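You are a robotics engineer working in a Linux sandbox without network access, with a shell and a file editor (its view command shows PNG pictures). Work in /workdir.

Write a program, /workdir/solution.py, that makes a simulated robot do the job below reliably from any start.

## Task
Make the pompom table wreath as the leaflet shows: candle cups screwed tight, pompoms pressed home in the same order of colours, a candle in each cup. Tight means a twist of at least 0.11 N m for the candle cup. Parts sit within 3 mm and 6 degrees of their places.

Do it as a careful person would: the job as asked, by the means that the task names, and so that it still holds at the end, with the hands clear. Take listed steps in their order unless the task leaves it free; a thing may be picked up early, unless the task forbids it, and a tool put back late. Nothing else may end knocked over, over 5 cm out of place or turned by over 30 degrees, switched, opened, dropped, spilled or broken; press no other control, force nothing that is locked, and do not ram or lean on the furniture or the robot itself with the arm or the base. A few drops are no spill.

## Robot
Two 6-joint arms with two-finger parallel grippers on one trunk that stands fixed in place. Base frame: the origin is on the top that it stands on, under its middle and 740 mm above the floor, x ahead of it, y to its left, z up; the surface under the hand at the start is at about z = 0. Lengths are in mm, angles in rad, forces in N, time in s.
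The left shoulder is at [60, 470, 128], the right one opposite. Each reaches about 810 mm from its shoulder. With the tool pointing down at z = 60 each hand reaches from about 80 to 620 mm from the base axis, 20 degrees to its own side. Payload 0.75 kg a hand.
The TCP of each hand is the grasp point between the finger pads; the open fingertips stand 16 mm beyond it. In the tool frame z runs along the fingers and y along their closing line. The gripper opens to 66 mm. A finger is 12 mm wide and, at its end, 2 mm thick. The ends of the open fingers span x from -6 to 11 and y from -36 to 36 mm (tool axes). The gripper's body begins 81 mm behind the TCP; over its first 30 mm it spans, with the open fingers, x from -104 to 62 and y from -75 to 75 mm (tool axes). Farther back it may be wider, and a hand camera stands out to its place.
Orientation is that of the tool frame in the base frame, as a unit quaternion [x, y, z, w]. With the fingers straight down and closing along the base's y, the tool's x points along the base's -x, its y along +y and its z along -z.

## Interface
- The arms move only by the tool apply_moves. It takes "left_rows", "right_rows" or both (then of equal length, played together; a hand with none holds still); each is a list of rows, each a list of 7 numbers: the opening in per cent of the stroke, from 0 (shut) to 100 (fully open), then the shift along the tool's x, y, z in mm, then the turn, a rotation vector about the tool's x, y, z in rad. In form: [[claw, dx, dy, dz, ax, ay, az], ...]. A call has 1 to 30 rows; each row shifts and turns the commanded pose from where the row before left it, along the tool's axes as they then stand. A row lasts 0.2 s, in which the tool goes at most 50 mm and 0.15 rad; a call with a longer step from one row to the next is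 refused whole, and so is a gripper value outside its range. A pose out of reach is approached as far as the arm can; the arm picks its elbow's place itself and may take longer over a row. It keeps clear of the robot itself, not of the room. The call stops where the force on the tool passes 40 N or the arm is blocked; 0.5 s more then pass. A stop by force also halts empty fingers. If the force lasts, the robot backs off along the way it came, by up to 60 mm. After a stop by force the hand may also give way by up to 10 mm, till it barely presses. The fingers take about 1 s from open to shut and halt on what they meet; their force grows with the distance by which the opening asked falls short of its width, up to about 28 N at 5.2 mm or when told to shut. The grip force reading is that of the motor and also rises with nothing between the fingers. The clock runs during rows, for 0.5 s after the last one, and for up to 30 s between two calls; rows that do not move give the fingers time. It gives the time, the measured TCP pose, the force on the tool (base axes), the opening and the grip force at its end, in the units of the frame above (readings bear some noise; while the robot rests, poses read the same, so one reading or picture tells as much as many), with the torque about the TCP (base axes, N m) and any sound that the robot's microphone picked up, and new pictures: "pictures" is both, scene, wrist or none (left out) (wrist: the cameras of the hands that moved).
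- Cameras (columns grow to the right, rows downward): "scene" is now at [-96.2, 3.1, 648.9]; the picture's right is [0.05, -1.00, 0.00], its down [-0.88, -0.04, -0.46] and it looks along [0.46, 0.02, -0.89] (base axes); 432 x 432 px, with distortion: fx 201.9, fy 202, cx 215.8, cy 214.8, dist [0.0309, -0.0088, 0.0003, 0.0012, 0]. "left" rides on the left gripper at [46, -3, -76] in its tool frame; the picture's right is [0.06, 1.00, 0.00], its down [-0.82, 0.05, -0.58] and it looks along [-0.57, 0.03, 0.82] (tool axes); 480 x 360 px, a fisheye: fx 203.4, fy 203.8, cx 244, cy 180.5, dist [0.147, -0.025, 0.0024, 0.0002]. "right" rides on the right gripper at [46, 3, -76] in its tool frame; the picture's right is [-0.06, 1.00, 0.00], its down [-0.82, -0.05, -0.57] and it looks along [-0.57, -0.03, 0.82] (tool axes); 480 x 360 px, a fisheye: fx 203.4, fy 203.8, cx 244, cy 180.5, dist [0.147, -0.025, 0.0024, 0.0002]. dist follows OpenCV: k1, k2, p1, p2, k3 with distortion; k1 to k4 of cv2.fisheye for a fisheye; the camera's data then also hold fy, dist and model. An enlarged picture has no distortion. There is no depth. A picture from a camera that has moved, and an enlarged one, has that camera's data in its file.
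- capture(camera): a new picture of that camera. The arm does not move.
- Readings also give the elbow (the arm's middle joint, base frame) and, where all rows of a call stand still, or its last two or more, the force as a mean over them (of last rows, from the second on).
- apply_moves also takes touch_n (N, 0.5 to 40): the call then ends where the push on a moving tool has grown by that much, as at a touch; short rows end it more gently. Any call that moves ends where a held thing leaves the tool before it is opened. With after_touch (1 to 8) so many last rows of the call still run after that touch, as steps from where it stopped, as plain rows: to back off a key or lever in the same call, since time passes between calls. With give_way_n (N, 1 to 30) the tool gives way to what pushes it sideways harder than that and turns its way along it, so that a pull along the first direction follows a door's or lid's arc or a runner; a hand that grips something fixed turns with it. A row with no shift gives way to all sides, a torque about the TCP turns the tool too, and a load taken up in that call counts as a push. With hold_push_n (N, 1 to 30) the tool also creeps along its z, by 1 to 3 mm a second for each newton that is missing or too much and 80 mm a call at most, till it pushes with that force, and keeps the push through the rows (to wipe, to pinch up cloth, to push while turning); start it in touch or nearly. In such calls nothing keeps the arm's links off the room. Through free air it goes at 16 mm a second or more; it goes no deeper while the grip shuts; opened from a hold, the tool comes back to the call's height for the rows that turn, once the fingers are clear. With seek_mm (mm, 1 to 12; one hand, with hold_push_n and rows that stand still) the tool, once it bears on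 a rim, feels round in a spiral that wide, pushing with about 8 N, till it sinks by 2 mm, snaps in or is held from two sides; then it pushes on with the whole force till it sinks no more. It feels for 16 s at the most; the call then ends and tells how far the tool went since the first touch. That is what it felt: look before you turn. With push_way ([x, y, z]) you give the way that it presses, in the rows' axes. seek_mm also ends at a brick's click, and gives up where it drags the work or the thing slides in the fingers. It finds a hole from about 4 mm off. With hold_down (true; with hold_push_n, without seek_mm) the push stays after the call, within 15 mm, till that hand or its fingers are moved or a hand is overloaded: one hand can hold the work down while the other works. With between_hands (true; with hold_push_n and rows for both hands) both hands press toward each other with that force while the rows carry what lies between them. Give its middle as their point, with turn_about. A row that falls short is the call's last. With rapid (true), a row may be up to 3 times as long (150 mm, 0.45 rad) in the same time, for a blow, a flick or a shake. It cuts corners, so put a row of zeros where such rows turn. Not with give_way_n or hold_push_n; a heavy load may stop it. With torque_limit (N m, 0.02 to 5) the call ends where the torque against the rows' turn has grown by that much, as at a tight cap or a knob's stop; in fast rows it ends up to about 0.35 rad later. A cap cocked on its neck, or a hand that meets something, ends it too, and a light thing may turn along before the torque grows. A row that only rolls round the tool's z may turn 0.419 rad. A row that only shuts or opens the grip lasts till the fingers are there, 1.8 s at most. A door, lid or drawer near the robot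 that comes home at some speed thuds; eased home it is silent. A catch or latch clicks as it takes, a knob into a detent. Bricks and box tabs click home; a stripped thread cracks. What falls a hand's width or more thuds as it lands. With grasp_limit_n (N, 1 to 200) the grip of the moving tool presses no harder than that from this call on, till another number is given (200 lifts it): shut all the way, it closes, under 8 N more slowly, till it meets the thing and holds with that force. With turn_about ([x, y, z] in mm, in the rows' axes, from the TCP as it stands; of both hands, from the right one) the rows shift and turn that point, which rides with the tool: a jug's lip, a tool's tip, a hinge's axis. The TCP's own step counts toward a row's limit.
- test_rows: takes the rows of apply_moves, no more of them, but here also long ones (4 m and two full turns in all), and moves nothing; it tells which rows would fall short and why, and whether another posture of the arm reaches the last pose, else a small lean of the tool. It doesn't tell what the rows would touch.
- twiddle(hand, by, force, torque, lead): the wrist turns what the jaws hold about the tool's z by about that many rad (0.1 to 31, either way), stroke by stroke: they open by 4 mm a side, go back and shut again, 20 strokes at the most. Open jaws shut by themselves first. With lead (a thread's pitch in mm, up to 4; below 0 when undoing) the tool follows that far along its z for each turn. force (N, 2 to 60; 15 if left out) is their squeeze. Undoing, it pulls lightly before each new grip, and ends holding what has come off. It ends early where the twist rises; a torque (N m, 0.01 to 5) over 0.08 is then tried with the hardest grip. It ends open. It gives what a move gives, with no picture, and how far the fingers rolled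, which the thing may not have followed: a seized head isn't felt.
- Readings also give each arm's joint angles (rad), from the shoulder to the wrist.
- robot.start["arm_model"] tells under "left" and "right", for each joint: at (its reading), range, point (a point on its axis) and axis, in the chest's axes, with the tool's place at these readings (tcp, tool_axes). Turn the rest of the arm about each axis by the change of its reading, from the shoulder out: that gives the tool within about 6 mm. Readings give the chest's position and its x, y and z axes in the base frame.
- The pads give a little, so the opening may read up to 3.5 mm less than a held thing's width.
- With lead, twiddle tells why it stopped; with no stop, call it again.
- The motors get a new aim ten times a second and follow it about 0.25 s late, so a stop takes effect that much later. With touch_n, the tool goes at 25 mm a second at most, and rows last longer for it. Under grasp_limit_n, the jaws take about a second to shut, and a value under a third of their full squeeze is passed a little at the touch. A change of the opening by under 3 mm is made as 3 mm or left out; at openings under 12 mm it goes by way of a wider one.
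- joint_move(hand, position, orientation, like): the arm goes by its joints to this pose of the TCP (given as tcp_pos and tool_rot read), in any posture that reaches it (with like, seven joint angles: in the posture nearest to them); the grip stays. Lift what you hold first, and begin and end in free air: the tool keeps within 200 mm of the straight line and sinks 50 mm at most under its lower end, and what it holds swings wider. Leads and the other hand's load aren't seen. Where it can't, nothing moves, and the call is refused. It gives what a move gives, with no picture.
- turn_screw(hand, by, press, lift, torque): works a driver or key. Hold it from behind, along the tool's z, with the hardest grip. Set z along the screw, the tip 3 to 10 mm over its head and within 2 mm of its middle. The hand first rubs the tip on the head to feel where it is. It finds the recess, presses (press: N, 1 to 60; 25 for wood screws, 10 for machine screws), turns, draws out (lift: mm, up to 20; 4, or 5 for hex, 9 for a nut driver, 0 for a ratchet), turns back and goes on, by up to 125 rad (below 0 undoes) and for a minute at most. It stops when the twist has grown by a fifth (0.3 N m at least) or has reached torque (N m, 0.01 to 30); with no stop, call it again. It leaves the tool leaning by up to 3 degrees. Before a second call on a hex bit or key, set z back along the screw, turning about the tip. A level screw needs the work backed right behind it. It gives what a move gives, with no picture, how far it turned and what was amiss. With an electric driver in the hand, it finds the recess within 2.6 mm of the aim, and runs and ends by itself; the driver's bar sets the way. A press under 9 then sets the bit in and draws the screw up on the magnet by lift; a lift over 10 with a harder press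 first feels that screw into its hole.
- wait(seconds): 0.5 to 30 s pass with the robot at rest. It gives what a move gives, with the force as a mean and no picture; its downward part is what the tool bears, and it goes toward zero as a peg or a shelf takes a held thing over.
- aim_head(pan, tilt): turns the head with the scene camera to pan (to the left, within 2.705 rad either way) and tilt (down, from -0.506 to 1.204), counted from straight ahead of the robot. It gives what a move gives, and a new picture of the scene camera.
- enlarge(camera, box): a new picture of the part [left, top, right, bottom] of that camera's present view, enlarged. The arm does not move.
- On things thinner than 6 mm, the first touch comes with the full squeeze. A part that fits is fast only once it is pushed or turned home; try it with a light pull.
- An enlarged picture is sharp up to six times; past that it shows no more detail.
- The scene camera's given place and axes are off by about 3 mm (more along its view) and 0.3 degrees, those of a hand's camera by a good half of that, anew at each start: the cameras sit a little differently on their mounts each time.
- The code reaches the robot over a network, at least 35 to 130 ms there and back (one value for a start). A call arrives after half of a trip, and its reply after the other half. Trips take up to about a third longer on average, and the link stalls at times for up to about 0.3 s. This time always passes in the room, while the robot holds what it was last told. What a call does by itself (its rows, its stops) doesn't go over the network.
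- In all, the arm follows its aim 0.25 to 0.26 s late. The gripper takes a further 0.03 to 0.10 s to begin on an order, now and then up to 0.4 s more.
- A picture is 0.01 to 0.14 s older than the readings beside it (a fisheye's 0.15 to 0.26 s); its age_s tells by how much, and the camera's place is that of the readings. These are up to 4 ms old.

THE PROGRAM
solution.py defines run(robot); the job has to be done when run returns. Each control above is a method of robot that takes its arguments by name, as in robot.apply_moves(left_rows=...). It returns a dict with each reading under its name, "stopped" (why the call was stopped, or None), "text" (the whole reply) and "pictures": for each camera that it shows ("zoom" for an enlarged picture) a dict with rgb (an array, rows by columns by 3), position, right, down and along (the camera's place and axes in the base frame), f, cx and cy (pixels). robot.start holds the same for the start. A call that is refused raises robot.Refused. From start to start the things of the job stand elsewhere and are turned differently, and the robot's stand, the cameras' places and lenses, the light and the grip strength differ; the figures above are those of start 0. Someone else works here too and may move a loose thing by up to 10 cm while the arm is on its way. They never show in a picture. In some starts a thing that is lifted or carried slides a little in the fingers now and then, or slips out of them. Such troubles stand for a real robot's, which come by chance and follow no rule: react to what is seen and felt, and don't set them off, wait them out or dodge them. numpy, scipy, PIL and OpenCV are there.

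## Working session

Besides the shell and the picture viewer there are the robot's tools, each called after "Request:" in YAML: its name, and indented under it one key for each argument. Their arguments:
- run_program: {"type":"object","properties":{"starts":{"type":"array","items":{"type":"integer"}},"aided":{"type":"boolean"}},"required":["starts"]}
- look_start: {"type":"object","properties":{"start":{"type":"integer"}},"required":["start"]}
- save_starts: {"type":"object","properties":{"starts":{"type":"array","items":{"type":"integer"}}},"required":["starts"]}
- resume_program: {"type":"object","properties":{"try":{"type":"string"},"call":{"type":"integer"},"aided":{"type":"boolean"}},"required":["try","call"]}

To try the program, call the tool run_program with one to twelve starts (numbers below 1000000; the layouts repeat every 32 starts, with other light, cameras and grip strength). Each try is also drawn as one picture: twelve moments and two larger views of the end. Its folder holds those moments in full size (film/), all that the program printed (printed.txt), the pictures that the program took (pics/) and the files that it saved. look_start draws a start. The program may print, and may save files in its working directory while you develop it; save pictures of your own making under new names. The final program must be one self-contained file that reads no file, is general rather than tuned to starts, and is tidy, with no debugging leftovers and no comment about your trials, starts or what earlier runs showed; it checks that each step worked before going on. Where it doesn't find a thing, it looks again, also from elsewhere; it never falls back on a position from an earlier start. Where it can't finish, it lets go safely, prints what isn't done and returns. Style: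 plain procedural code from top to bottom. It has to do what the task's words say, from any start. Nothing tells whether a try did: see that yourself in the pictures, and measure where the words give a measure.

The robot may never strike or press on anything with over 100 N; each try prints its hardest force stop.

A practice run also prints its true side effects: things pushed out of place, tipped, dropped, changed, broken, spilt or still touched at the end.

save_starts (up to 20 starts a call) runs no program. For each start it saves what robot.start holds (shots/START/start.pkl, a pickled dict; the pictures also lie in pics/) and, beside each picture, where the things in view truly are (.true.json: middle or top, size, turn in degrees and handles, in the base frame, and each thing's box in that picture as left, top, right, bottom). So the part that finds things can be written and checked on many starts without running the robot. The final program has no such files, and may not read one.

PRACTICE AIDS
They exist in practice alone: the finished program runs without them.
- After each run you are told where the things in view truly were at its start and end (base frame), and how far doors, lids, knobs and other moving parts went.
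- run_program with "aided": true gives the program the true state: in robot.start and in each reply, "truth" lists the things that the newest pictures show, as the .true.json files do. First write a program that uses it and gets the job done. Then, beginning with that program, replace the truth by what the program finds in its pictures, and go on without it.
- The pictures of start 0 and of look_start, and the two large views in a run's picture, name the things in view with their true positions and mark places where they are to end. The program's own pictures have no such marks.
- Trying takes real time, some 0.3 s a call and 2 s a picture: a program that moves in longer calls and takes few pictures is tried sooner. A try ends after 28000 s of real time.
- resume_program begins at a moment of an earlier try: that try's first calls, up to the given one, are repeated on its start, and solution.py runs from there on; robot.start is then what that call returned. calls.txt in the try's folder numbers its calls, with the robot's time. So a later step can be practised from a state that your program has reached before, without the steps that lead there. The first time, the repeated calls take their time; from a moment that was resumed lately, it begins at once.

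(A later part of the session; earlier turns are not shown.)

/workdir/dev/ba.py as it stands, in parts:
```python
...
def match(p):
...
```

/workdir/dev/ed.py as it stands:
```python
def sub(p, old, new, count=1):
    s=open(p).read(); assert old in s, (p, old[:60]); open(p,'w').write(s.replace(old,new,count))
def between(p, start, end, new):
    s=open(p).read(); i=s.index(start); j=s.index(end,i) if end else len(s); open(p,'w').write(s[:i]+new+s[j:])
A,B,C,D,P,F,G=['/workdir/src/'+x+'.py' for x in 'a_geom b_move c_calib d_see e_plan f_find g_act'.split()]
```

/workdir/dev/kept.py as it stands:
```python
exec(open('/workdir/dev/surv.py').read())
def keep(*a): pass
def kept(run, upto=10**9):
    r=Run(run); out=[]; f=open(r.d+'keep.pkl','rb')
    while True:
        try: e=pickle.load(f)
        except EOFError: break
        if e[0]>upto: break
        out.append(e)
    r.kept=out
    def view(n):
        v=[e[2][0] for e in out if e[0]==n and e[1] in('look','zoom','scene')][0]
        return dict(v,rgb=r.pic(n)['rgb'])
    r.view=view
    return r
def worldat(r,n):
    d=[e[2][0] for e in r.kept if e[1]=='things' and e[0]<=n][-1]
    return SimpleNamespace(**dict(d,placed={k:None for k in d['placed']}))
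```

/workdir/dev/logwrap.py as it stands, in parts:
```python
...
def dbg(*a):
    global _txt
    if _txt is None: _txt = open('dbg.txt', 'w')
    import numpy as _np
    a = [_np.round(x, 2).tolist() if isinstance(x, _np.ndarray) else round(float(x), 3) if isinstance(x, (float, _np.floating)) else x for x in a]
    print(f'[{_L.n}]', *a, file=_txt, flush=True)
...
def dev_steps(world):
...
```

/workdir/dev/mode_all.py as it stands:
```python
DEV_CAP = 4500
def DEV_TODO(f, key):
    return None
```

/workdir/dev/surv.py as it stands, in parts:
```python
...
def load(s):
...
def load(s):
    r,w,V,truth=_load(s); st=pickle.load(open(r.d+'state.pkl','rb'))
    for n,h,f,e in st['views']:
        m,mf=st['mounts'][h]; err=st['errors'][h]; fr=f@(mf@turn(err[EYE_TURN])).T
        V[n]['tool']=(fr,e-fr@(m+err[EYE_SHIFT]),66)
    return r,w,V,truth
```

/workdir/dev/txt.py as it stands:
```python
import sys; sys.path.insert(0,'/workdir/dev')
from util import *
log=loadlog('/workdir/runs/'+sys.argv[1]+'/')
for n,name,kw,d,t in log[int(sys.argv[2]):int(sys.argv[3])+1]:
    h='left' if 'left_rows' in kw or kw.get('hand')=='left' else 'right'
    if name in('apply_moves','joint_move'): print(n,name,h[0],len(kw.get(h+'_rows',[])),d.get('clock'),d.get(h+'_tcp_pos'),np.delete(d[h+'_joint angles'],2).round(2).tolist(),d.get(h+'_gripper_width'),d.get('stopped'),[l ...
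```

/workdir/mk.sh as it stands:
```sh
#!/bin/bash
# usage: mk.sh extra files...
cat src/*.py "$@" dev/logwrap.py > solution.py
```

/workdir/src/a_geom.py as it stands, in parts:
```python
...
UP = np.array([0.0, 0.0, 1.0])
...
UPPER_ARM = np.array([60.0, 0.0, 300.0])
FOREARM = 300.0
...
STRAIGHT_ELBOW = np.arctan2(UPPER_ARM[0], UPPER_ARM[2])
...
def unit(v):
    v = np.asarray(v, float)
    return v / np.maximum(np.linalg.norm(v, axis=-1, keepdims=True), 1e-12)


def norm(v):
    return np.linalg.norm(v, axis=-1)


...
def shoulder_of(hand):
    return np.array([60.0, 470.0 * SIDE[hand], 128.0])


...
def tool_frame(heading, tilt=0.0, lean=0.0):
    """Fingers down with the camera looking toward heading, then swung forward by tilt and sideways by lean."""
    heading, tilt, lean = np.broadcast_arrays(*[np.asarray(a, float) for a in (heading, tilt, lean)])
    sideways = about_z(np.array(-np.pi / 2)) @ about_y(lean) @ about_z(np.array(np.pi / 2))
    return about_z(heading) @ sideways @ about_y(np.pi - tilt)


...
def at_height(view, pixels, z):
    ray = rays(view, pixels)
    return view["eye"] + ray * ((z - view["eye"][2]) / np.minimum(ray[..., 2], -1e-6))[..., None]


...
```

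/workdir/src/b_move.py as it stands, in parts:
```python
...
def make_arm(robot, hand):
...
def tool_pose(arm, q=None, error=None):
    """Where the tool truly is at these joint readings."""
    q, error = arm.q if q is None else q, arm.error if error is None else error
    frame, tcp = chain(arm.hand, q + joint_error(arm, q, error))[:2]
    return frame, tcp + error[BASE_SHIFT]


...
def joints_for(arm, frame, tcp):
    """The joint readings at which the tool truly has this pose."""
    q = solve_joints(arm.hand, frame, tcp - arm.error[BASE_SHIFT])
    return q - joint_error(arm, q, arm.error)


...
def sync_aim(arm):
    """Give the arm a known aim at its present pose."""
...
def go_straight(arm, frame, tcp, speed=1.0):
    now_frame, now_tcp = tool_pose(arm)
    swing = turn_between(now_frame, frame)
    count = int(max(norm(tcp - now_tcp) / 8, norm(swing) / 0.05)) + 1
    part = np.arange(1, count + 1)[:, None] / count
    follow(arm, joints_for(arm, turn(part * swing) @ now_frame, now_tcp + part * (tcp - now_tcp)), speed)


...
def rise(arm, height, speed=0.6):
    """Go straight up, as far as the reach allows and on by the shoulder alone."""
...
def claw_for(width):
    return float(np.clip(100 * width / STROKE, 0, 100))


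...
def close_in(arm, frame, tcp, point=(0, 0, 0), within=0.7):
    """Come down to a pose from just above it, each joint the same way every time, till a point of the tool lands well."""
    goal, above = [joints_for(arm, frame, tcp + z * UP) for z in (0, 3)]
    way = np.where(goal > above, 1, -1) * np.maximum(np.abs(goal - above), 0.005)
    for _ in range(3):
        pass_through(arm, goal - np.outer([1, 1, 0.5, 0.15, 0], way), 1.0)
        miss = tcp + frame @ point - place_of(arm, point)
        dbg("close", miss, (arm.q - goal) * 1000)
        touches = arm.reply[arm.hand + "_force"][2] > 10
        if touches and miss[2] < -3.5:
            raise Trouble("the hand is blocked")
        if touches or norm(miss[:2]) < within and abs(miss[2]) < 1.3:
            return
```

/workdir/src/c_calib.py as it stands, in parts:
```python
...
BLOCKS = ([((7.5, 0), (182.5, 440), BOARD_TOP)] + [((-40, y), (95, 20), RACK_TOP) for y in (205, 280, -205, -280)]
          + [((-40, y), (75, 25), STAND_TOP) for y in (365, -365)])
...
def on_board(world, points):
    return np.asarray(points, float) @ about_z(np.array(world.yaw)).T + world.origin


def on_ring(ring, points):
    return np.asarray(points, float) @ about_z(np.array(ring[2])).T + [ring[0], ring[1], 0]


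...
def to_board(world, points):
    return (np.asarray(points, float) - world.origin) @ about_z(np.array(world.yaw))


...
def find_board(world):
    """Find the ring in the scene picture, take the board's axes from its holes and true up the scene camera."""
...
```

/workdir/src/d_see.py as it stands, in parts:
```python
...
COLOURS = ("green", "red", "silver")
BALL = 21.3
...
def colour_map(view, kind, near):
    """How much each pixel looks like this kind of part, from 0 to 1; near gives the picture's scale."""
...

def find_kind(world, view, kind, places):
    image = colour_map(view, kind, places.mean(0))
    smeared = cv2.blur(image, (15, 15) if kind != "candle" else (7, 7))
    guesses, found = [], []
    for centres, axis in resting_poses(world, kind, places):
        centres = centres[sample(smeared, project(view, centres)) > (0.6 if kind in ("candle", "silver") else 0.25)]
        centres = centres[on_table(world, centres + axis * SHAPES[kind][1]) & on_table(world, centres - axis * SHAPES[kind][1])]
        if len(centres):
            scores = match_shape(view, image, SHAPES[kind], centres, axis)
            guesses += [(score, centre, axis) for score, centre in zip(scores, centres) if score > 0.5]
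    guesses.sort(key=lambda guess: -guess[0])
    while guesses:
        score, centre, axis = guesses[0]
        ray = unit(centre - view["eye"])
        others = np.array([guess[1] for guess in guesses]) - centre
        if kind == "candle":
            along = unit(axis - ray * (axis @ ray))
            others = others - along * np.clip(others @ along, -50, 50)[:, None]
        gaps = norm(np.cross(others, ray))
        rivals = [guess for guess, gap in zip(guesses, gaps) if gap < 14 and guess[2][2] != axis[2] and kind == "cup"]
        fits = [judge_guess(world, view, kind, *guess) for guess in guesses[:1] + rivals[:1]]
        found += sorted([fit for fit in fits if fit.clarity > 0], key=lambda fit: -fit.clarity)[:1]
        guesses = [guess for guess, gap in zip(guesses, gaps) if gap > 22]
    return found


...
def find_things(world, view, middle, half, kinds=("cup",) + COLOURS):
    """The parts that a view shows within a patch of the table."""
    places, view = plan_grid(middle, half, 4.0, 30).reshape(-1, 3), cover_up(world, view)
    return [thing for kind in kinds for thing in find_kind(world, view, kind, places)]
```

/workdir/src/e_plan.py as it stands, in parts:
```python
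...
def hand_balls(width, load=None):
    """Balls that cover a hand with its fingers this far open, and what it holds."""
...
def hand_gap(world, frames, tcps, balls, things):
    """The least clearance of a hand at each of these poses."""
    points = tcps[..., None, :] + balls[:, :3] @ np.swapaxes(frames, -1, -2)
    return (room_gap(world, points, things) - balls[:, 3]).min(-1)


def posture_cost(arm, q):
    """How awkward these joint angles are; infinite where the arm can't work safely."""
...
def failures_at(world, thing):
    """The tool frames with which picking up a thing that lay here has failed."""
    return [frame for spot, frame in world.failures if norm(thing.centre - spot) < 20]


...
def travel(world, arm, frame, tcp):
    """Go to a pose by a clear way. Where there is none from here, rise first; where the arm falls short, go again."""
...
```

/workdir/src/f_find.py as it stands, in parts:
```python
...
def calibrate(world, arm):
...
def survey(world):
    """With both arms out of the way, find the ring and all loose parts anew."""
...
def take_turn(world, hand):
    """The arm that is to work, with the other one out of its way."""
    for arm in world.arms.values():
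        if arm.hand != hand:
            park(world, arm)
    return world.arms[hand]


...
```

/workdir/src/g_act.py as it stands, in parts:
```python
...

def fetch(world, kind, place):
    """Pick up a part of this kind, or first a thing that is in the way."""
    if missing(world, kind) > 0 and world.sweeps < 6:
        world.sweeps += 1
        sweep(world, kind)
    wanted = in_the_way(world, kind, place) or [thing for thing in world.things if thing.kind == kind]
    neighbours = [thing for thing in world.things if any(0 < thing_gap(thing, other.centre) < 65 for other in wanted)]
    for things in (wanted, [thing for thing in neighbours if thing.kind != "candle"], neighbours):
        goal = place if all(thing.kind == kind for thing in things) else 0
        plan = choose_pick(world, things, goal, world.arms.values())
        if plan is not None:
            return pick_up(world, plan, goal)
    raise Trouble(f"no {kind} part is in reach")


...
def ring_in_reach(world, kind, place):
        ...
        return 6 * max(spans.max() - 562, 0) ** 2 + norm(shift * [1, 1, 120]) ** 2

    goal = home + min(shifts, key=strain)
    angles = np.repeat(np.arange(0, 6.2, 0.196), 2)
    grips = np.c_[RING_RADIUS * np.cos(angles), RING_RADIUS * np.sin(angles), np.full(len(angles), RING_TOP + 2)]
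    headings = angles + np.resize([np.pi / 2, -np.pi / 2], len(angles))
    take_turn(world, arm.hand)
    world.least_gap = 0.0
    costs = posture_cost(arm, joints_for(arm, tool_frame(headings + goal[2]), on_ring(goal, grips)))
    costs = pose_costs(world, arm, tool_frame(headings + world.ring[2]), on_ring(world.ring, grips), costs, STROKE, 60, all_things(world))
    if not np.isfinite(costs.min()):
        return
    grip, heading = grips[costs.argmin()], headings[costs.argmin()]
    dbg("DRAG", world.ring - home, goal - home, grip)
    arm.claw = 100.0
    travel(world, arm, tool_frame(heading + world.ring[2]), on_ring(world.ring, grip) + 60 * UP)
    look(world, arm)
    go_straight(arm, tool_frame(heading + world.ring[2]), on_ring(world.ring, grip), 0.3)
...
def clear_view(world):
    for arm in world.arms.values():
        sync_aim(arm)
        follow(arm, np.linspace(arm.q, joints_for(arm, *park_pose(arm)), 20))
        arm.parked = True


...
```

```bash
cd /workdir && cat src/a_geom.py | sed -n 1,125p; python - <<'EOF'
exec(open('/workdir/dev/kept.py').read())
import glob,re,pickle
rows=[]
for d in sorted(glob.glob('/workdir/runs/01[79]_start*')):
    run=d.split('/')[-1]
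    by={}
    f=open(d+'/log.pkl','rb')
    while True:
        try: n,name,kw,r,t=pickle.load(f)
        except EOFError: break
        by[n]=(name,kw,r)
    last=None
    for l in open(d+'/dbg.txt'):
        m=re.match(r'\[(\d+)\] close \[([^\]]*)\]',l)
        if not m: continue
        n=int(m.group(1)); miss=np.array(eval(m.group(2)))
        name,kw,r=by[n]; hand='left' if 'left_rows' in kw else 'right'
        q=np.delete(r[hand+'_joint angles'],2)
        out=norm(UPPER_ARM)*np.sin(q[1]+STRAIGHT_ELBOW)+FOREARM*np.sin(q[1]+q[2])
        tcp=np.array(r[hand+'_tcp_pos'])
        rows.append((run,n,out,norm((tcp-shoulder_of(hand))[:2]),norm(miss),q[2],q[4],q[3],q[5]))
import collections
a=np.array([r[2:] for r in rows])
for lo in range(140,330,15):
    s=(a[:,0]>=lo)&(a[:,0]<lo+15)
    if s.any(): print('out',lo,s.sum(),np.round(np.percentile(a[s,2],[50,90,100]),1))
for lo in range(120,300,15):
    s=(a[:,1]>=lo)&(a[:,1]<lo+15)
    if s.any(): print('tcp',lo,s.sum(),np.round(np.percentile(a[s,2],[50,90,100]),1))
for r in rows:
    if r[4]>7 : print(r[0],r[1],np.round(r[2:],2))
EOF
```

```text
from types import SimpleNamespace

import cv2
import numpy as np
from scipy.linalg import block_diag
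from scipy.spatial.transform import Rotation

UP = np.array([0.0, 0.0, 1.0])
SIDE = {"left": 1.0, "right": -1.0}

# The arm: link lengths and joint ranges (waist, shoulder, elbow, forearm, pitch, roll).
UPPER_ARM = np.array([60.0, 0.0, 300.0])
FOREARM = 300.0
HAND = 200.0
Q_LOW = np.array([-3.05, -1.81, 0.035, -3.05, -1.83, -3.05])
Q_HIGH = np.array([3.05, 1.22, 3.10, 3.05, 2.19, 3.05])
STRAIGHT_ELBOW = np.arctan2(UPPER_ARM[0], UPPER_ARM[2])
LIFT = np.array([0.0, 1.0, 0.0, 0.0, 0.0, 0.0])
STROKE = 66.0


def unit(v):
    v = np.asarray(v, float)
    return v / np.maximum(np.linalg.norm(v, axis=-1, keepdims=True), 1e-12)


def norm(v):
    return np.linalg.norm(v, axis=-1)


def turn(vector):
    return Rotation.from_rotvec(vector).as_matrix()


def turn_between(a, b):
    """Rotation vector that takes the frame a to the frame b."""
    return Rotation.from_matrix(b @ np.swapaxes(a, -1, -2)).as_rotvec()


def angle_between(a, b):
    return np.arccos(np.clip((unit(a) * unit(b)).sum(-1), -1, 1))


def about_y(a):
    c, s, o = np.cos(a), np.sin(a), np.zeros_like(a)
    return np.stack([c, o, s, o, o + 1, o, -s, o, c], -1).reshape(np.shape(a) + (3, 3))


def about_z(a):
    c, s, o = np.cos(a), np.sin(a), np.zeros_like(a)
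    return np.stack([c, -s, o, s, c, o, o, o, o + 1], -1).reshape(np.shape(a) + (3, 3))


def shoulder_of(hand):
    return np.array([60.0, 470.0 * SIDE[hand], 128.0])


def chain(hand, q):
    """Tool frame, TCP, elbow, wrist and joint axes for joint angles of shape (..., 6)."""
    q, s = np.asarray(q, float), SIDE[hand]
    waist = about_z(-s * q[..., 0])
    upper = waist @ about_y(q[..., 1])
    fore = upper @ about_y(q[..., 2])
    twisted = fore @ about_z(-s * q[..., 3])
    frame = twisted @ about_y(q[..., 4]) @ about_z(-s * q[..., 5])
    elbow = shoulder_of(hand) + upper @ UPPER_ARM
    wrist = elbow + FOREARM * fore[..., 2]
    axes = [-s * waist[..., 2], waist[..., 1], waist[..., 1], -s * fore[..., 2], twisted[..., 1], -s * frame[..., 2]]
    return frame, wrist + HAND * frame[..., 2], elbow, wrist, np.stack(axes, -2)


def jacobian(hand, q, point=None):
    _, tcp, elbow, wrist, axes = chain(hand, q)
    pivots = np.array([shoulder_of(hand)] * 2 + [elbow] + [wrist] * 3)
    return np.r_[np.cross(axes, (tcp if point is None else point) - pivots).T, axes.T]


def solve_joints(hand, frame, tcp):
    """Joint angles with the elbow up and the wrist bent forward; NaN where out of reach."""
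    s, upper = SIDE[hand], norm(UPPER_ARM)
    w = tcp - HAND * frame[..., 2] - shoulder_of(hand)
    out, heading = np.hypot(w[..., 0], w[..., 1]), np.arctan2(w[..., 1], w[..., 0])
    cosine = (out ** 2 + w[..., 2] ** 2 - upper ** 2 - FOREARM ** 2) / (2 * upper * FOREARM)
    knee = np.arccos(np.where(np.abs(cosine) <= 1, cosine, np.nan))
    lean = np.arctan2(out, w[..., 2]) - np.arctan2(FOREARM * np.sin(knee), upper + FOREARM * np.cos(knee))
    m = np.swapaxes(about_z(heading) @ about_y(lean + knee), -1, -2) @ frame
    return np.stack([-s * heading, lean - STRAIGHT_ELBOW, knee + STRAIGHT_ELBOW,
                     -s * np.arctan2(m[..., 1, 2], m[..., 0, 2]), np.arccos(np.clip(m[..., 2, 2], -1, 1)),
                     -s * np.arctan2(m[..., 2, 1], -m[..., 2, 0])], -1)


def weight_torque(hand, q):
    """Torque (N m) that the arm's own weight puts on each joint."""
    frame, _, elbow, wrist, axes = chain(hand, q)
    base = shoulder_of(hand)
    masses = [(0.8, (base + elbow) / 2), (0.7, (elbow + wrist) / 2), (0.9, wrist + 85 * frame[..., 2])]
    torques = []
    for joint, (pivot, first) in enumerate([(base, 0), (base, 0), (elbow, 1), (wrist, 2), (wrist, 2), (wrist, 2)]):
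        lever = sum(mass * (centre - pivot) for mass, centre in masses[first:])
        torques.append(0.00981 * (np.cross(lever, -UP) * axes[..., joint, :]).sum(-1))
    return np.stack(torques, -1)


def tool_frame(heading, tilt=0.0, lean=0.0):
    """Fingers down with the camera looking toward heading, then swung forward by tilt and sideways by lean."""
    heading, tilt, lean = np.broadcast_arrays(*[np.asarray(a, float) for a in (heading, tilt, lean)])
    sideways = about_z(np.array(-np.pi / 2)) @ about_y(lean) @ about_z(np.array(np.pi / 2))
    return about_z(heading) @ sideways @ about_y(np.pi - tilt)


# A view is a picture as the robot gives it, with the camera's true frame and place added.

def given_frame(picture):
    u, _, vt = np.linalg.svd(np.array([picture["right"], picture["down"], picture["along"]], float).T)
    return u @ vt


def project(view, points):
    c = (np.asarray(points, float) - view["eye"]) @ view["frame"]
    model, k = view.get("model"), view.get("dist")
    if model == "fisheye":
        radius = np.hypot(c[..., 0], c[..., 1]) + 1e-12
        angle = np.arctan2(radius, c[..., 2])
        a2 = np.minimum(angle * angle, 3.0)
        scale = angle * (1 + a2 * (k[0] + a2 * (k[1] + a2 * (k[2] + a2 * k[3])))) / radius
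out 170 19 [1.2 2.  2.4]
out 185 16 [1.4 2.  2.6]
out 200 86 [1.3 2.1 3.5]
out 215 65 [1.7 5.1 6. ]
out 230 36 [1.1 1.9 2.7]
out 245 22 [ 1.5 28.3 31.8]
out 260 30 [ 1.1  3.9 18.6]
out 275 38 [1.4 2.2 3.3]
out 290 73 [1.4 2.  2.8]
out 305 87 [1.4 2.5 4.1]
out 320 44 [1.2 2.1 3.4]
tcp 135 3 [31.2 31.7 31.8]
tcp 150 7 [ 1.8 16.5 18.6]
tcp 165 6 [1.1 1.4 1.5]
tcp 180 18 [1.2 1.7 2.1]
tcp 195 10 [0.9 1.3 1.4]
tcp 210 36 [1.2 2.1 2.8]
tcp 225 111 [1.2 1.9 2.7]
tcp 240 74 [1.4 5.  6. ]
tcp 255 56 [1.4 2.5 4.6]
tcp 270 46 [1.4 2.2 4. ]
tcp 285 24 [1.4 2.7 3.3]
017_start13 93 [5.7548e+02 5.7986e+02 8.7400e+00 6.8000e-01 1.5100e+00 4.0000e-02
 2.8900e+00]
017_start17 581 [ 5.6349e+02  6.2455e+02  8.2700e+00  7.6000e-01  1.2500e+00  3.5000e-01
 -9.6000e-01]
017_start19 377 [ 5.7250e+02  5.7903e+02  7.4900e+00  6.5000e-01  1.5600e+00 -5.0000e-02
  5.2000e-01]
017_start27 677 [ 4.4129e+02  5.4280e+02  3.8380e+01  1.6500e+00  6.2000e-01 -6.7000e-01
  2.3000e-01]
017_start27 678 [ 4.4100e+02  5.4281e+02  3.7740e+01  1.6500e+00  6.2000e-01 -6.7000e-01
  2.3000e-01]
017_start27 679 [ 4.4070e+02  5.4292e+02  3.7510e+01  1.6600e+00  6.2000e-01 -6.7000e-01
  2.4000e-01]
019_start31 333 [ 5.7252e+02  5.8161e+02  7.3500e+00  6.9000e-01  1.5000e+00 -2.0000e-02
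 -2.8800e+00]
019_start45 141 [ 5.7503e+02  5.7298e+02  7.3800e+00  6.5000e-01  1.5800e+00  4.0000e-02
 -2.8700e+00]
019_start47 786 [ 2.5395e+02  1.3815e+02  3.1800e+01  2.4400e+00  1.4200e+00 -2.7000e-01
  2.2000e-01]
019_start47 787 [ 2.5294e+02  1.3779e+02  3.1210e+01  2.4400e+00  1.4200e+00 -2.7000e-01
  2.2000e-01]
019_start47 788 [ 2.5294e+02  1.3760e+02  3.1200e+01  2.4400e+00  1.4200e+00 -2.7000e-01
  2.2000e-01]
019_start47 812 [ 2.6714e+02  1.6488e+02  1.8560e+01  2.3900e+00  1.3200e+00 -2.4000e-01
 -2.1000e-01]
019_start47 813 [ 2.6470e+02  1.6088e+02  1.5100e+01  2.4000e+00  1.3000e+00 -2.4000e-01
 -2.0000e-01]
019_start47 814 [ 2.6522e+02  1.6146e+02  1.2530e+01  2.4000e+00  1.3000e+00 -2.5000e-01
 -2.0000e-01]
```

```bash
cd /workdir && python dev/txt.py 019_start47 808 816 | cut -c1-130; cat > dev/mode_base.py <<'EOF'
DEV_CAP = 1500
def DEV_TODO(f, key):
    return None
def run(robot):
    world = SimpleNamespace(robot=robot, arms={hand: make_arm(robot, hand) for hand in ("right", "left")}, things=[],
                            placed={}, done=set(), failures=[], sweeps=0, least_gap=0.0, ready=False, upset=False, trouble="")
    dev_steps(world)
    clear_view(world); find_board(world); survey(world)
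    arm = take_turn(world, "right")
    calibrate(world, arm)
    arm.claw = claw_for(57)
    base = shoulder_of("right") * [1, 1, 0]
    for r in (200, 165, 140):
        for tilt, head, lean in ((0.62, -1.75, 0.0), (0.62, -1.75, 0.25), (0.3, -1.75, 0), (-0.3, 1.4, 0), (0.3, 0.0, 0.3), (0.3, 3.0, -0.3)):
            tcp = base + r * unit([0.1, 1, 0]) + 26 * UP
            frame = tool_frame(head, tilt, lean)
            q = joints_for(arm, frame, tcp)
            cost = posture_cost(arm, q)
            gap = hand_gap(world, frame, tcp, hand_balls(57), [])
            if not np.isfinite(cost) or gap < -2:
                dbg("SKIP", r, tilt, head, lean, cost, gap); continue
            try:
                travel(world, arm, frame, tcp + 65 * UP)
                d = arm.aim[0].T @ (-13 * UP)
                t = robot.test_rows(right_rows=[[arm.claw, *d.tolist(), 0, 0, 0]] * 5)
                go_straight(arm, frame, tcp, 0.3)
                dbg("POSE", r, tilt, head, lean, gap, q, tool_pose(arm)[1] - tcp, arm.reply["right_force"], repr(t["text"][:300]))
                rise(arm, 70)
            except (Trouble, robot.Refused) as e:
                dbg("TROUBLE", r, tilt, head, lean, str(e)[:100]); sync_aim(arm); rise(arm, 70)
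EOF
./mk.sh dev/mode_base.py
```

```text
810 apply_moves r 3 1234.7 [91.1, -306.7, 107.8] [1.66, -0.14, 2.29, -0.23, 1.58, -0.27] 57.0 None ['stops so far: 1, the hardest 
811 apply_moves r 7 1236.8 [89.3, -305.9, 45.1] [1.68, 0.02, 2.38, -0.24, 1.35, -0.21] 57.0 None ['stops so far: 1, the hardest at
812 apply_moves r 5 1238.4 [89.6, -307.8, 38.3] [1.68, 0.03, 2.39, -0.24, 1.32, -0.21] 57.0 None ['stops so far: 1, the hardest at
813 apply_moves r 5 1240.0 [87.0, -311.4, 34.4] [1.7, 0.04, 2.4, -0.24, 1.3, -0.2] 57.0 None ['stops so far: 1, the hardest at 46 
814 apply_moves r 5 1241.6 [85.7, -310.6, 32.1] [1.7, 0.05, 2.4, -0.25, 1.3, -0.2] 57.0 None ['stops so far: 1, the hardest at 46 
815 apply_moves r 1 1242.8 [85.8, -310.8, 31.8] [1.7, 0.05, 2.4, -0.25, 1.3, -0.2] 39.2 None ['stops so far: 1, the hardest at 46 
816 apply_moves r 5 1244.4 [89.9, -316.0, 65.7] [1.69, -0.05, 2.38, -0.24, 1.43, -0.23] 39.2 None ['stops so far: 1, the hardest a
```

Request:
run_program:
  starts: [47]

```text
start 47: the program ran to its end; ended at 79 s after 53 calls; force stops 0; side effects: none; picture: runs/020_start47/film.png
truly, at the start (base frame, mm): battery candle middle [294.0, 435.0, 72.0], turned -90.0 degrees; battery candle middle [394.0, 435.0, 72.0], turned -90.0 degrees; battery candle middle [294.0, -295.0, 72.0], turned -90.0 degrees; battery candle middle [394.0, -295.0, 72.0], turned -90.0 degrees; candle cup middle [221.0, 470.0, 25.0], turned -113.0 degrees; candle cup middle [504.0, 275.0, 25.0], turned -90.0 degrees; candle cup middle [509.0, -117.0, 25.0], turned 8.0 degrees; candle cup middle [513.0, -256.0, 25.0], turned 89.0 degrees; wreath pompom middle [297.0, 502.0, 30.0], turned 77.0 degrees; wreath pompom middle [309.0, -351.0,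 30.0], turned -136.0 degrees; wreath pompom middle [269.0, 275.0, 42.0], turned -90.0 degrees; wreath pompom middle [344.0, -135.0, 42.0], turned -90.0 degrees; wreath pompom middle [419.0, 275.0, 42.0], turned -90.0 degrees; wreath pompom middle [464.0, -383.0, 19.0], turned -32.0 degrees; wreath pompom middle [498.0, 365.0, 30.0], turned 10.0 degrees; wreath pompom middle [269.0, -135.0, 42.0], turned -90.0 degrees
truly, at the end (base frame, mm): battery candle middle [294.0, 435.0, 72.0], turned -90.0 degrees; battery candle middle [394.0, 435.0, 72.0], turned -90.0 degrees; battery candle middle [294.0, -295.0, 72.0], turned -90.0 degrees; battery candle middle [394.0, -295.0, 72.0], turned -90.0 degrees; candle cup middle [221.0, 470.0, 25.0], turned -113.0 degrees; candle cup middle [504.0, 275.0, 25.0], turned -90.0 degrees; candle cup middle [509.0, -117.0, 25.0], turned 8.0 degrees; candle cup middle [513.0, -256.0, 25.0], turned 89.0 degrees; wreath pompom middle [297.0, 502.0, 30.0], turned 77.0 degrees; wreath pompom middle [309.0, -351.0, 30.0], turned -136.0 degrees; wreath pompom middle [269.0, 275.0, 42.0], turned -90.0 degrees; wreath pompom middle [344.0, -135.0, 42.0], turned -90.0 degrees; wreath pompom middle [419.0, 275.0, 42.0], turned -90.0 degrees; wreath pompom middle [464.0, -383.0, 19.0], turned -32.0 degrees; wreath pompom middle [498.0, 365.0, 30.0], turned 10.0 degrees; wreath pompom middle [269.0, -135.0, 42.0], turned -90.0 degrees
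0
```

```bash
cd /workdir && grep "POSE\|SKIP\|TROUBLE\|Error" runs/020_start47/dbg.txt | cut -c1-420
```

```text
[36] SKIP 200 0.62 -1.75 0.0 inf 7.958
[40] POSE 200 0.62 -1.75 0.25 0.864 [1.57, 0.21, 2.2, -0.11, 1.39, -2.83] [-0.42, 1.45, 0.82] [0.1, 0.8, 2.0] 'every row is in reach'
[41] SKIP 200 0.3 -1.75 0 inf 1.059
[44] POSE 200 -0.3 1.4 0 9.67 [1.46, -0.04, 2.4, 0.0, 1.09, 0.05] [0.35, -0.3, -2.46] [-0.6, 0.5, 1.9] 'every row is in reach'
[45] SKIP 200 0.3 0.0 0.3 inf -17.618
[45] SKIP 200 0.3 3.0 -0.3 inf -18.152
[45] SKIP 165 0.62 -1.75 0.0 inf 7.958
[48] POSE 165 0.62 -1.75 0.25 0.864 [1.58, 0.13, 2.33, -0.1, 1.35, -2.82] [0.77, 1.29, 0.55] [0.5, 1.0, 1.9] 'every row is in reach'
[49] SKIP 165 0.3 -1.75 0 inf -33.91
[52] POSE 165 -0.3 1.4 0 9.67 [1.45, -0.15, 2.52, 0.0, 1.08, 0.05] [0.38, 0.58, -2.12] [1.1, 0.7, 1.6] 'every row is in reach'
[53] SKIP 165 0.3 0.0 0.3 inf -52.495
[53] SKIP 165 0.3 3.0 -0.3 inf -53.139
[53] SKIP 140 0.62 -1.75 0.0 inf -12.749
[53] SKIP 140 0.62 -1.75 0.25 0.36 -6.922
[53] SKIP 140 0.3 -1.75 0 inf -43.45
[53] SKIP 140 -0.3 1.4 0 0.0 -13.826
[53] SKIP 140 0.3 0.0 0.3 inf -77.306
[53] SKIP 140 0.3 3.0 -0.3 inf -78.117
```

```bash
cd /workdir && python - <<'EOF'
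exec(open('dev/ed.py').read())
sub(B,'''        if touches and miss[2] < -3.5:''','''        if miss[2] < (-3.5 if touches else -18):''')
sub(D,'''def find_kind(world, view, kind, places):
    image = colour_map(view, kind, places.mean(0))
''','''def with_feet(view, image, near):
    """A pompom's colour map with the wooden feet that face the camera filled in."""
    size = int(24 * view["f"] / norm(near - view["eye"]))
    return np.maximum(image, cv2.morphologyEx(image, cv2.MORPH_CLOSE, np.ones((size, size), np.uint8)) * colour_map(view, "peg", near))


def find_kind(world, view, kind, places):
    image = colour_map(view, kind, places.mean(0))
    if kind in COLOURS:
        image = with_feet(view, image, places.mean(0))
''')
sub(G,'''def fetch(world, kind, place):
    """Pick up a part of this kind, or first a thing that is in the way."""''','''def on_the_brink(world):
    """The pompoms that lie so near the mat's edge that they may roll off the table."""
    middle, half, top = BLOCKS[0]
    return [thing for thing in world.things if thing.kind in COLOURS and thing.centre[2] > top + BALL - 3
            and (half - np.abs(to_board(world, thing.centre)[:2] - middle)).min() < 3.5 and not failures_at(world, thing)]


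def fetch(world, kind, place):
    """Pick up a part of this kind, or first a thing that is on the brink or in the way."""''')
sub(G,'for things in (wanted, [thing','for things in (on_the_brink(world), wanted, [thing')
sub(G,'''    costs = posture_cost(arm, joints_for(arm, tool_frame(headings + goal[2]), on_ring(goal, grips)))
''','''    strokes = norm(on_ring(goal, grips) - on_ring(world.ring, grips))
    costs = posture_cost(arm, joints_for(arm, tool_frame(headings + goal[2]), on_ring(goal, grips))) + 6 * (1 - strokes / (strokes.max() + 1))
''')
EOF
./mk.sh dev/mode_all.py; cat dev/surv.py | head -40; cat > dev/t12.py <<'EOF'
exec(open('/workdir/dev/kept.py').read())
import time,sys
new=with_feet
r=kept('019_start31')
for n in (410,493,514,535,556,577,598,619):
    w=worldat(r,n); v=r.view(n); t=time.time()
    f=find_things(w,v,on_board(w,[-218,202,21]),(130,130))
    print(n,[(x.kind,np.round(to_board(w,x.centre)).tolist(),round(x.clarity,2)) for x in f],round(time.time()-t,2))
EOF
python dev/t12.py
```

```text
import sys; sys.path.insert(0,'/workdir/dev')
from util import *
import glob
def dbg(*a): pass
for f in sorted(glob.glob('/workdir/src/*.py')): exec(compile(open(f).read(), f, 'exec'))
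S=[3,8,17,20,27,41,118,152,190,224]
def load(s):
    r=Run(f'013_start{s}'); st=pickle.load(open(r.d+'state.pkl','rb'))
    world=SimpleNamespace(origin=st['origin'],yaw=st['yaw'],ring=st['ring'],scene_error=st['scene_error'])
    world.scene=scene_view(world,r.pic(5))
    V={n:scene_view(world,r.pic(n)) for n in (6,7,8,21,22,23,24,25)}
    for n,h,f,e in st['views']: V[n]=dict(r.pic(n),frame=f,eye=e)
    cy=r.by[0][3]['truth']; cy=[t['centre'][1] for t in cy if 'battery' in t['name']]; cy=max(cy)-365
    world.true_origin=np.array([384,cy,0.])
    def truth(n):
        out=[]
        for t in r.by[n][3]['truth']:
            t=dict(t); t['c']=on_board(world,np.array(t['centre'])-world.true_origin); out.append(t)
        return out
    return r,world,V,truth
def true_things(truth,n):
    out=[]
    for t in truth(n):
        T=np.radians(t['tilt']); az=np.radians(t['yaw']+90); d=np.array([np.sin(T)*np.cos(az),np.sin(T)*np.sin(az),-np.cos(T)])
        if 'pompom' in t['name']: out.append(make_thing('ball',t['c']-8*d,d))
        elif 'cup' in t['name']: out.append(make_thing('cup',t['c'],d))
        else: out.append(make_thing('candle',t['c']-12.5*UP,d))
    return out
def draw(v,things,k=2):
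    im=cv2.resize(v['rgb'],None,fx=k,fy=k,interpolation=cv2.INTER_CUBIC)
    for t in things:
        P=lambda p:np.round((project(v,p)+0.5)*k*8-4).astype(np.int32)
        cv2.polylines(im,[P(outline(v,SHAPES[t.kind],t.centre,t.axis))],True,(0,255,255) if t.kind!='silver' else (255,0,255),1,cv2.LINE_AA,3)
        if t.kind in COLOURS and t.axis[2]>-0.999: cv2.polylines(im,[P(outline(v,SHAPES['peg'],t.centre,t.axis))],True,(0,255,255),1,cv2.LINE_AA,3)
        if hasattr(t,'score'): cv2.putText(im,f'{t.score:.2f} {t.share:.2f}',tuple(int(x) for x in P(t.centre)//8-[30,0]),0,0.45,(255,255,0),1)
    return im
_load=load
def load(s):
    r,w,V,truth=_load(s); st=pickle.load(open(r.d+'state.pkl','rb'))
    for n,h,f,e in st['views']:
410 [('cup', [-86.0, 83.0, 46.0], np.float64(1.59)), ('green', [-218.0, 202.0, 21.0], np.float64(1.95))] 0.38
493 [('cup', [-98.0, 86.0, 46.0], np.float64(1.29)), ('green', [-218.0, 202.0, 21.0], np.float64(1.96))] 0.41
514 [('green', [-219.0, 202.0, 21.0], np.float64(1.96))] 0.21
535 [('green', [-218.0, 202.0, 22.0], np.float64(1.97))] 0.27
556 [('cup', [-86.0, 82.0, 46.0], np.float64(2.46)), ('green', [-218.0, 203.0, 21.0], np.float64(1.97))] 0.4
577 [('green', [-218.0, 202.0, 21.0], np.float64(1.98))] 0.22
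598 [('green', [-218.0, 202.0, 21.0], np.float64(1.97))] 0.17
619 [('green', [-218.0, 203.0, 21.0], np.float64(1.97))] 0.14
```

```bash
cd /workdir && cat > dev/t13.py <<'EOF'
exec(open('/workdir/dev/kept.py').read())
import time,sys,glob
new=with_feet; old=lambda v,i,n:i
tot=diff=0
for d in sorted(glob.glob('/workdir/runs/019_start*'))[int(sys.argv[1])::2]:
    run=d.split('/')[-1]; r=kept(run,520)
    picks=[]
    ns=[e[0] for e in r.kept if e[1]=='scene' and 6<e[0]<=20]+[e[0] for e in r.kept if e[1]=='look' and e[0]>50][::4]
    for n in ns:
        w=worldat(r,max(n,29)); v=r.view(n)
        mid=at_height(v,np.array([[v['cx'],v['cy']]]),30)[0]
        res=[]
        for with_feet in (old,new):
            res.append(sorted([(x.kind,np.round(to_board(w,x.centre)).tolist(),round(float(x.clarity),1)) for x in find_things(w,v,mid,(115,115),COLOURS)]))
        tot+=1
        un=[[a for a in res[i] if not any(a[0]==b[0] and norm(np.subtract(a[1],b[1]))<4 for b in res[1-i])] for i in (0,1)]
        if un[0] or un[1]: diff+=1; print(run,n,'old',un[0],'new',un[1])
print(tot,diff)
EOF
(timeout 550 python dev/t13.py 0 > /tmp/a.txt 2>&1 &) ; timeout 550 python dev/t13.py 1 | cut -c1-200 | tail -20; sleep 20; cut -c1-200 /tmp/a.txt | tail -20
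```

```text
019_start28 17 old [] new [('silver', [-109.0, -66.0, 52.0], 1.2)]
019_start31 18 old [] new [('silver', [-129.0, 15.0, 52.0], 0.9)]
019_start31 493 old [] new [('green', [-218.0, 202.0, 21.0], 2.0)]
019_start45 18 old [] new [('silver', [-110.0, 66.0, 52.0], 1.2)]
019_start54 491 old [] new [('silver', [-146.0, 268.0, 46.0], 0.9)]
019_start62 18 old [] new [('silver', [-109.0, 64.0, 52.0], 1.2)]
019_start62 170 old [('silver', [35.0, -205.0, 50.0], 1.5)] new [('silver', [43.0, -220.0, 49.0], 1.0)]
137 7
019_start23 8 old [] new [('silver', [-111.0, -81.0, 52.0], 1.0)]
019_start23 17 old [] new [('silver', [-130.0, -9.0, 52.0], 0.9)]
019_start35 145 old [] new [('silver', [-40.0, 205.0, 50.0], 1.5)]
140 3
```

```bash
cd /workdir && python - <<'EOF'
exec(open('dev/ed.py').read())
between(D,'def with_feet(','def find_kind(','''def with_feet(view, image, near):
    """A pompom's colour map with the wooden feet that face the camera filled in."""
    small, large = [np.ones((int(mm * view["f"] / norm(near - view["eye"])) | 1,) * 2, np.uint8) for mm in (8, 24)]
    solid = cv2.morphologyEx(cv2.morphologyEx(image, cv2.MORPH_OPEN, small), cv2.MORPH_CLOSE, large)
    return np.maximum(image, solid * colour_map(view, "peg", near))


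''')
EOF
python dev/t12.py | cut -c1-150; (timeout 550 python dev/t13.py 0 > /tmp/a.txt 2>&1 &) ; timeout 550 python dev/t13.py 1 | cut -c1-200 | tail -20; sleep 20; cut -c1-200 /tmp/a.txt | tail -20
```

```text
410 [('cup', [-86.0, 83.0, 46.0], np.float64(1.59)), ('green', [-218.0, 202.0, 21.0], np.float64(1.95))] 0.48
493 [('cup', [-98.0, 86.0, 46.0], np.float64(1.29)), ('green', [-218.0, 202.0, 21.0], np.float64(1.96))] 0.37
514 [('green', [-219.0, 202.0, 21.0], np.float64(1.96))] 0.21
535 [('green', [-218.0, 202.0, 22.0], np.float64(1.97))] 0.22
556 [('cup', [-86.0, 82.0, 46.0], np.float64(2.46)), ('green', [-218.0, 203.0, 21.0], np.float64(1.97))] 0.42
577 [('green', [-218.0, 202.0, 21.0], np.float64(1.98))] 0.2
598 [('green', [-218.0, 202.0, 21.0], np.float64(1.97))] 0.22
619 [('green', [-218.0, 203.0, 21.0], np.float64(1.97))] 0.17
019_start31 493 old [] new [('green', [-218.0, 202.0, 21.0], 2.0)]
137 1
140 0
```

```bash
cd /workdir && ./mk.sh dev/mode_all.py && python -c "import solution"
```

```text
(no output)
```

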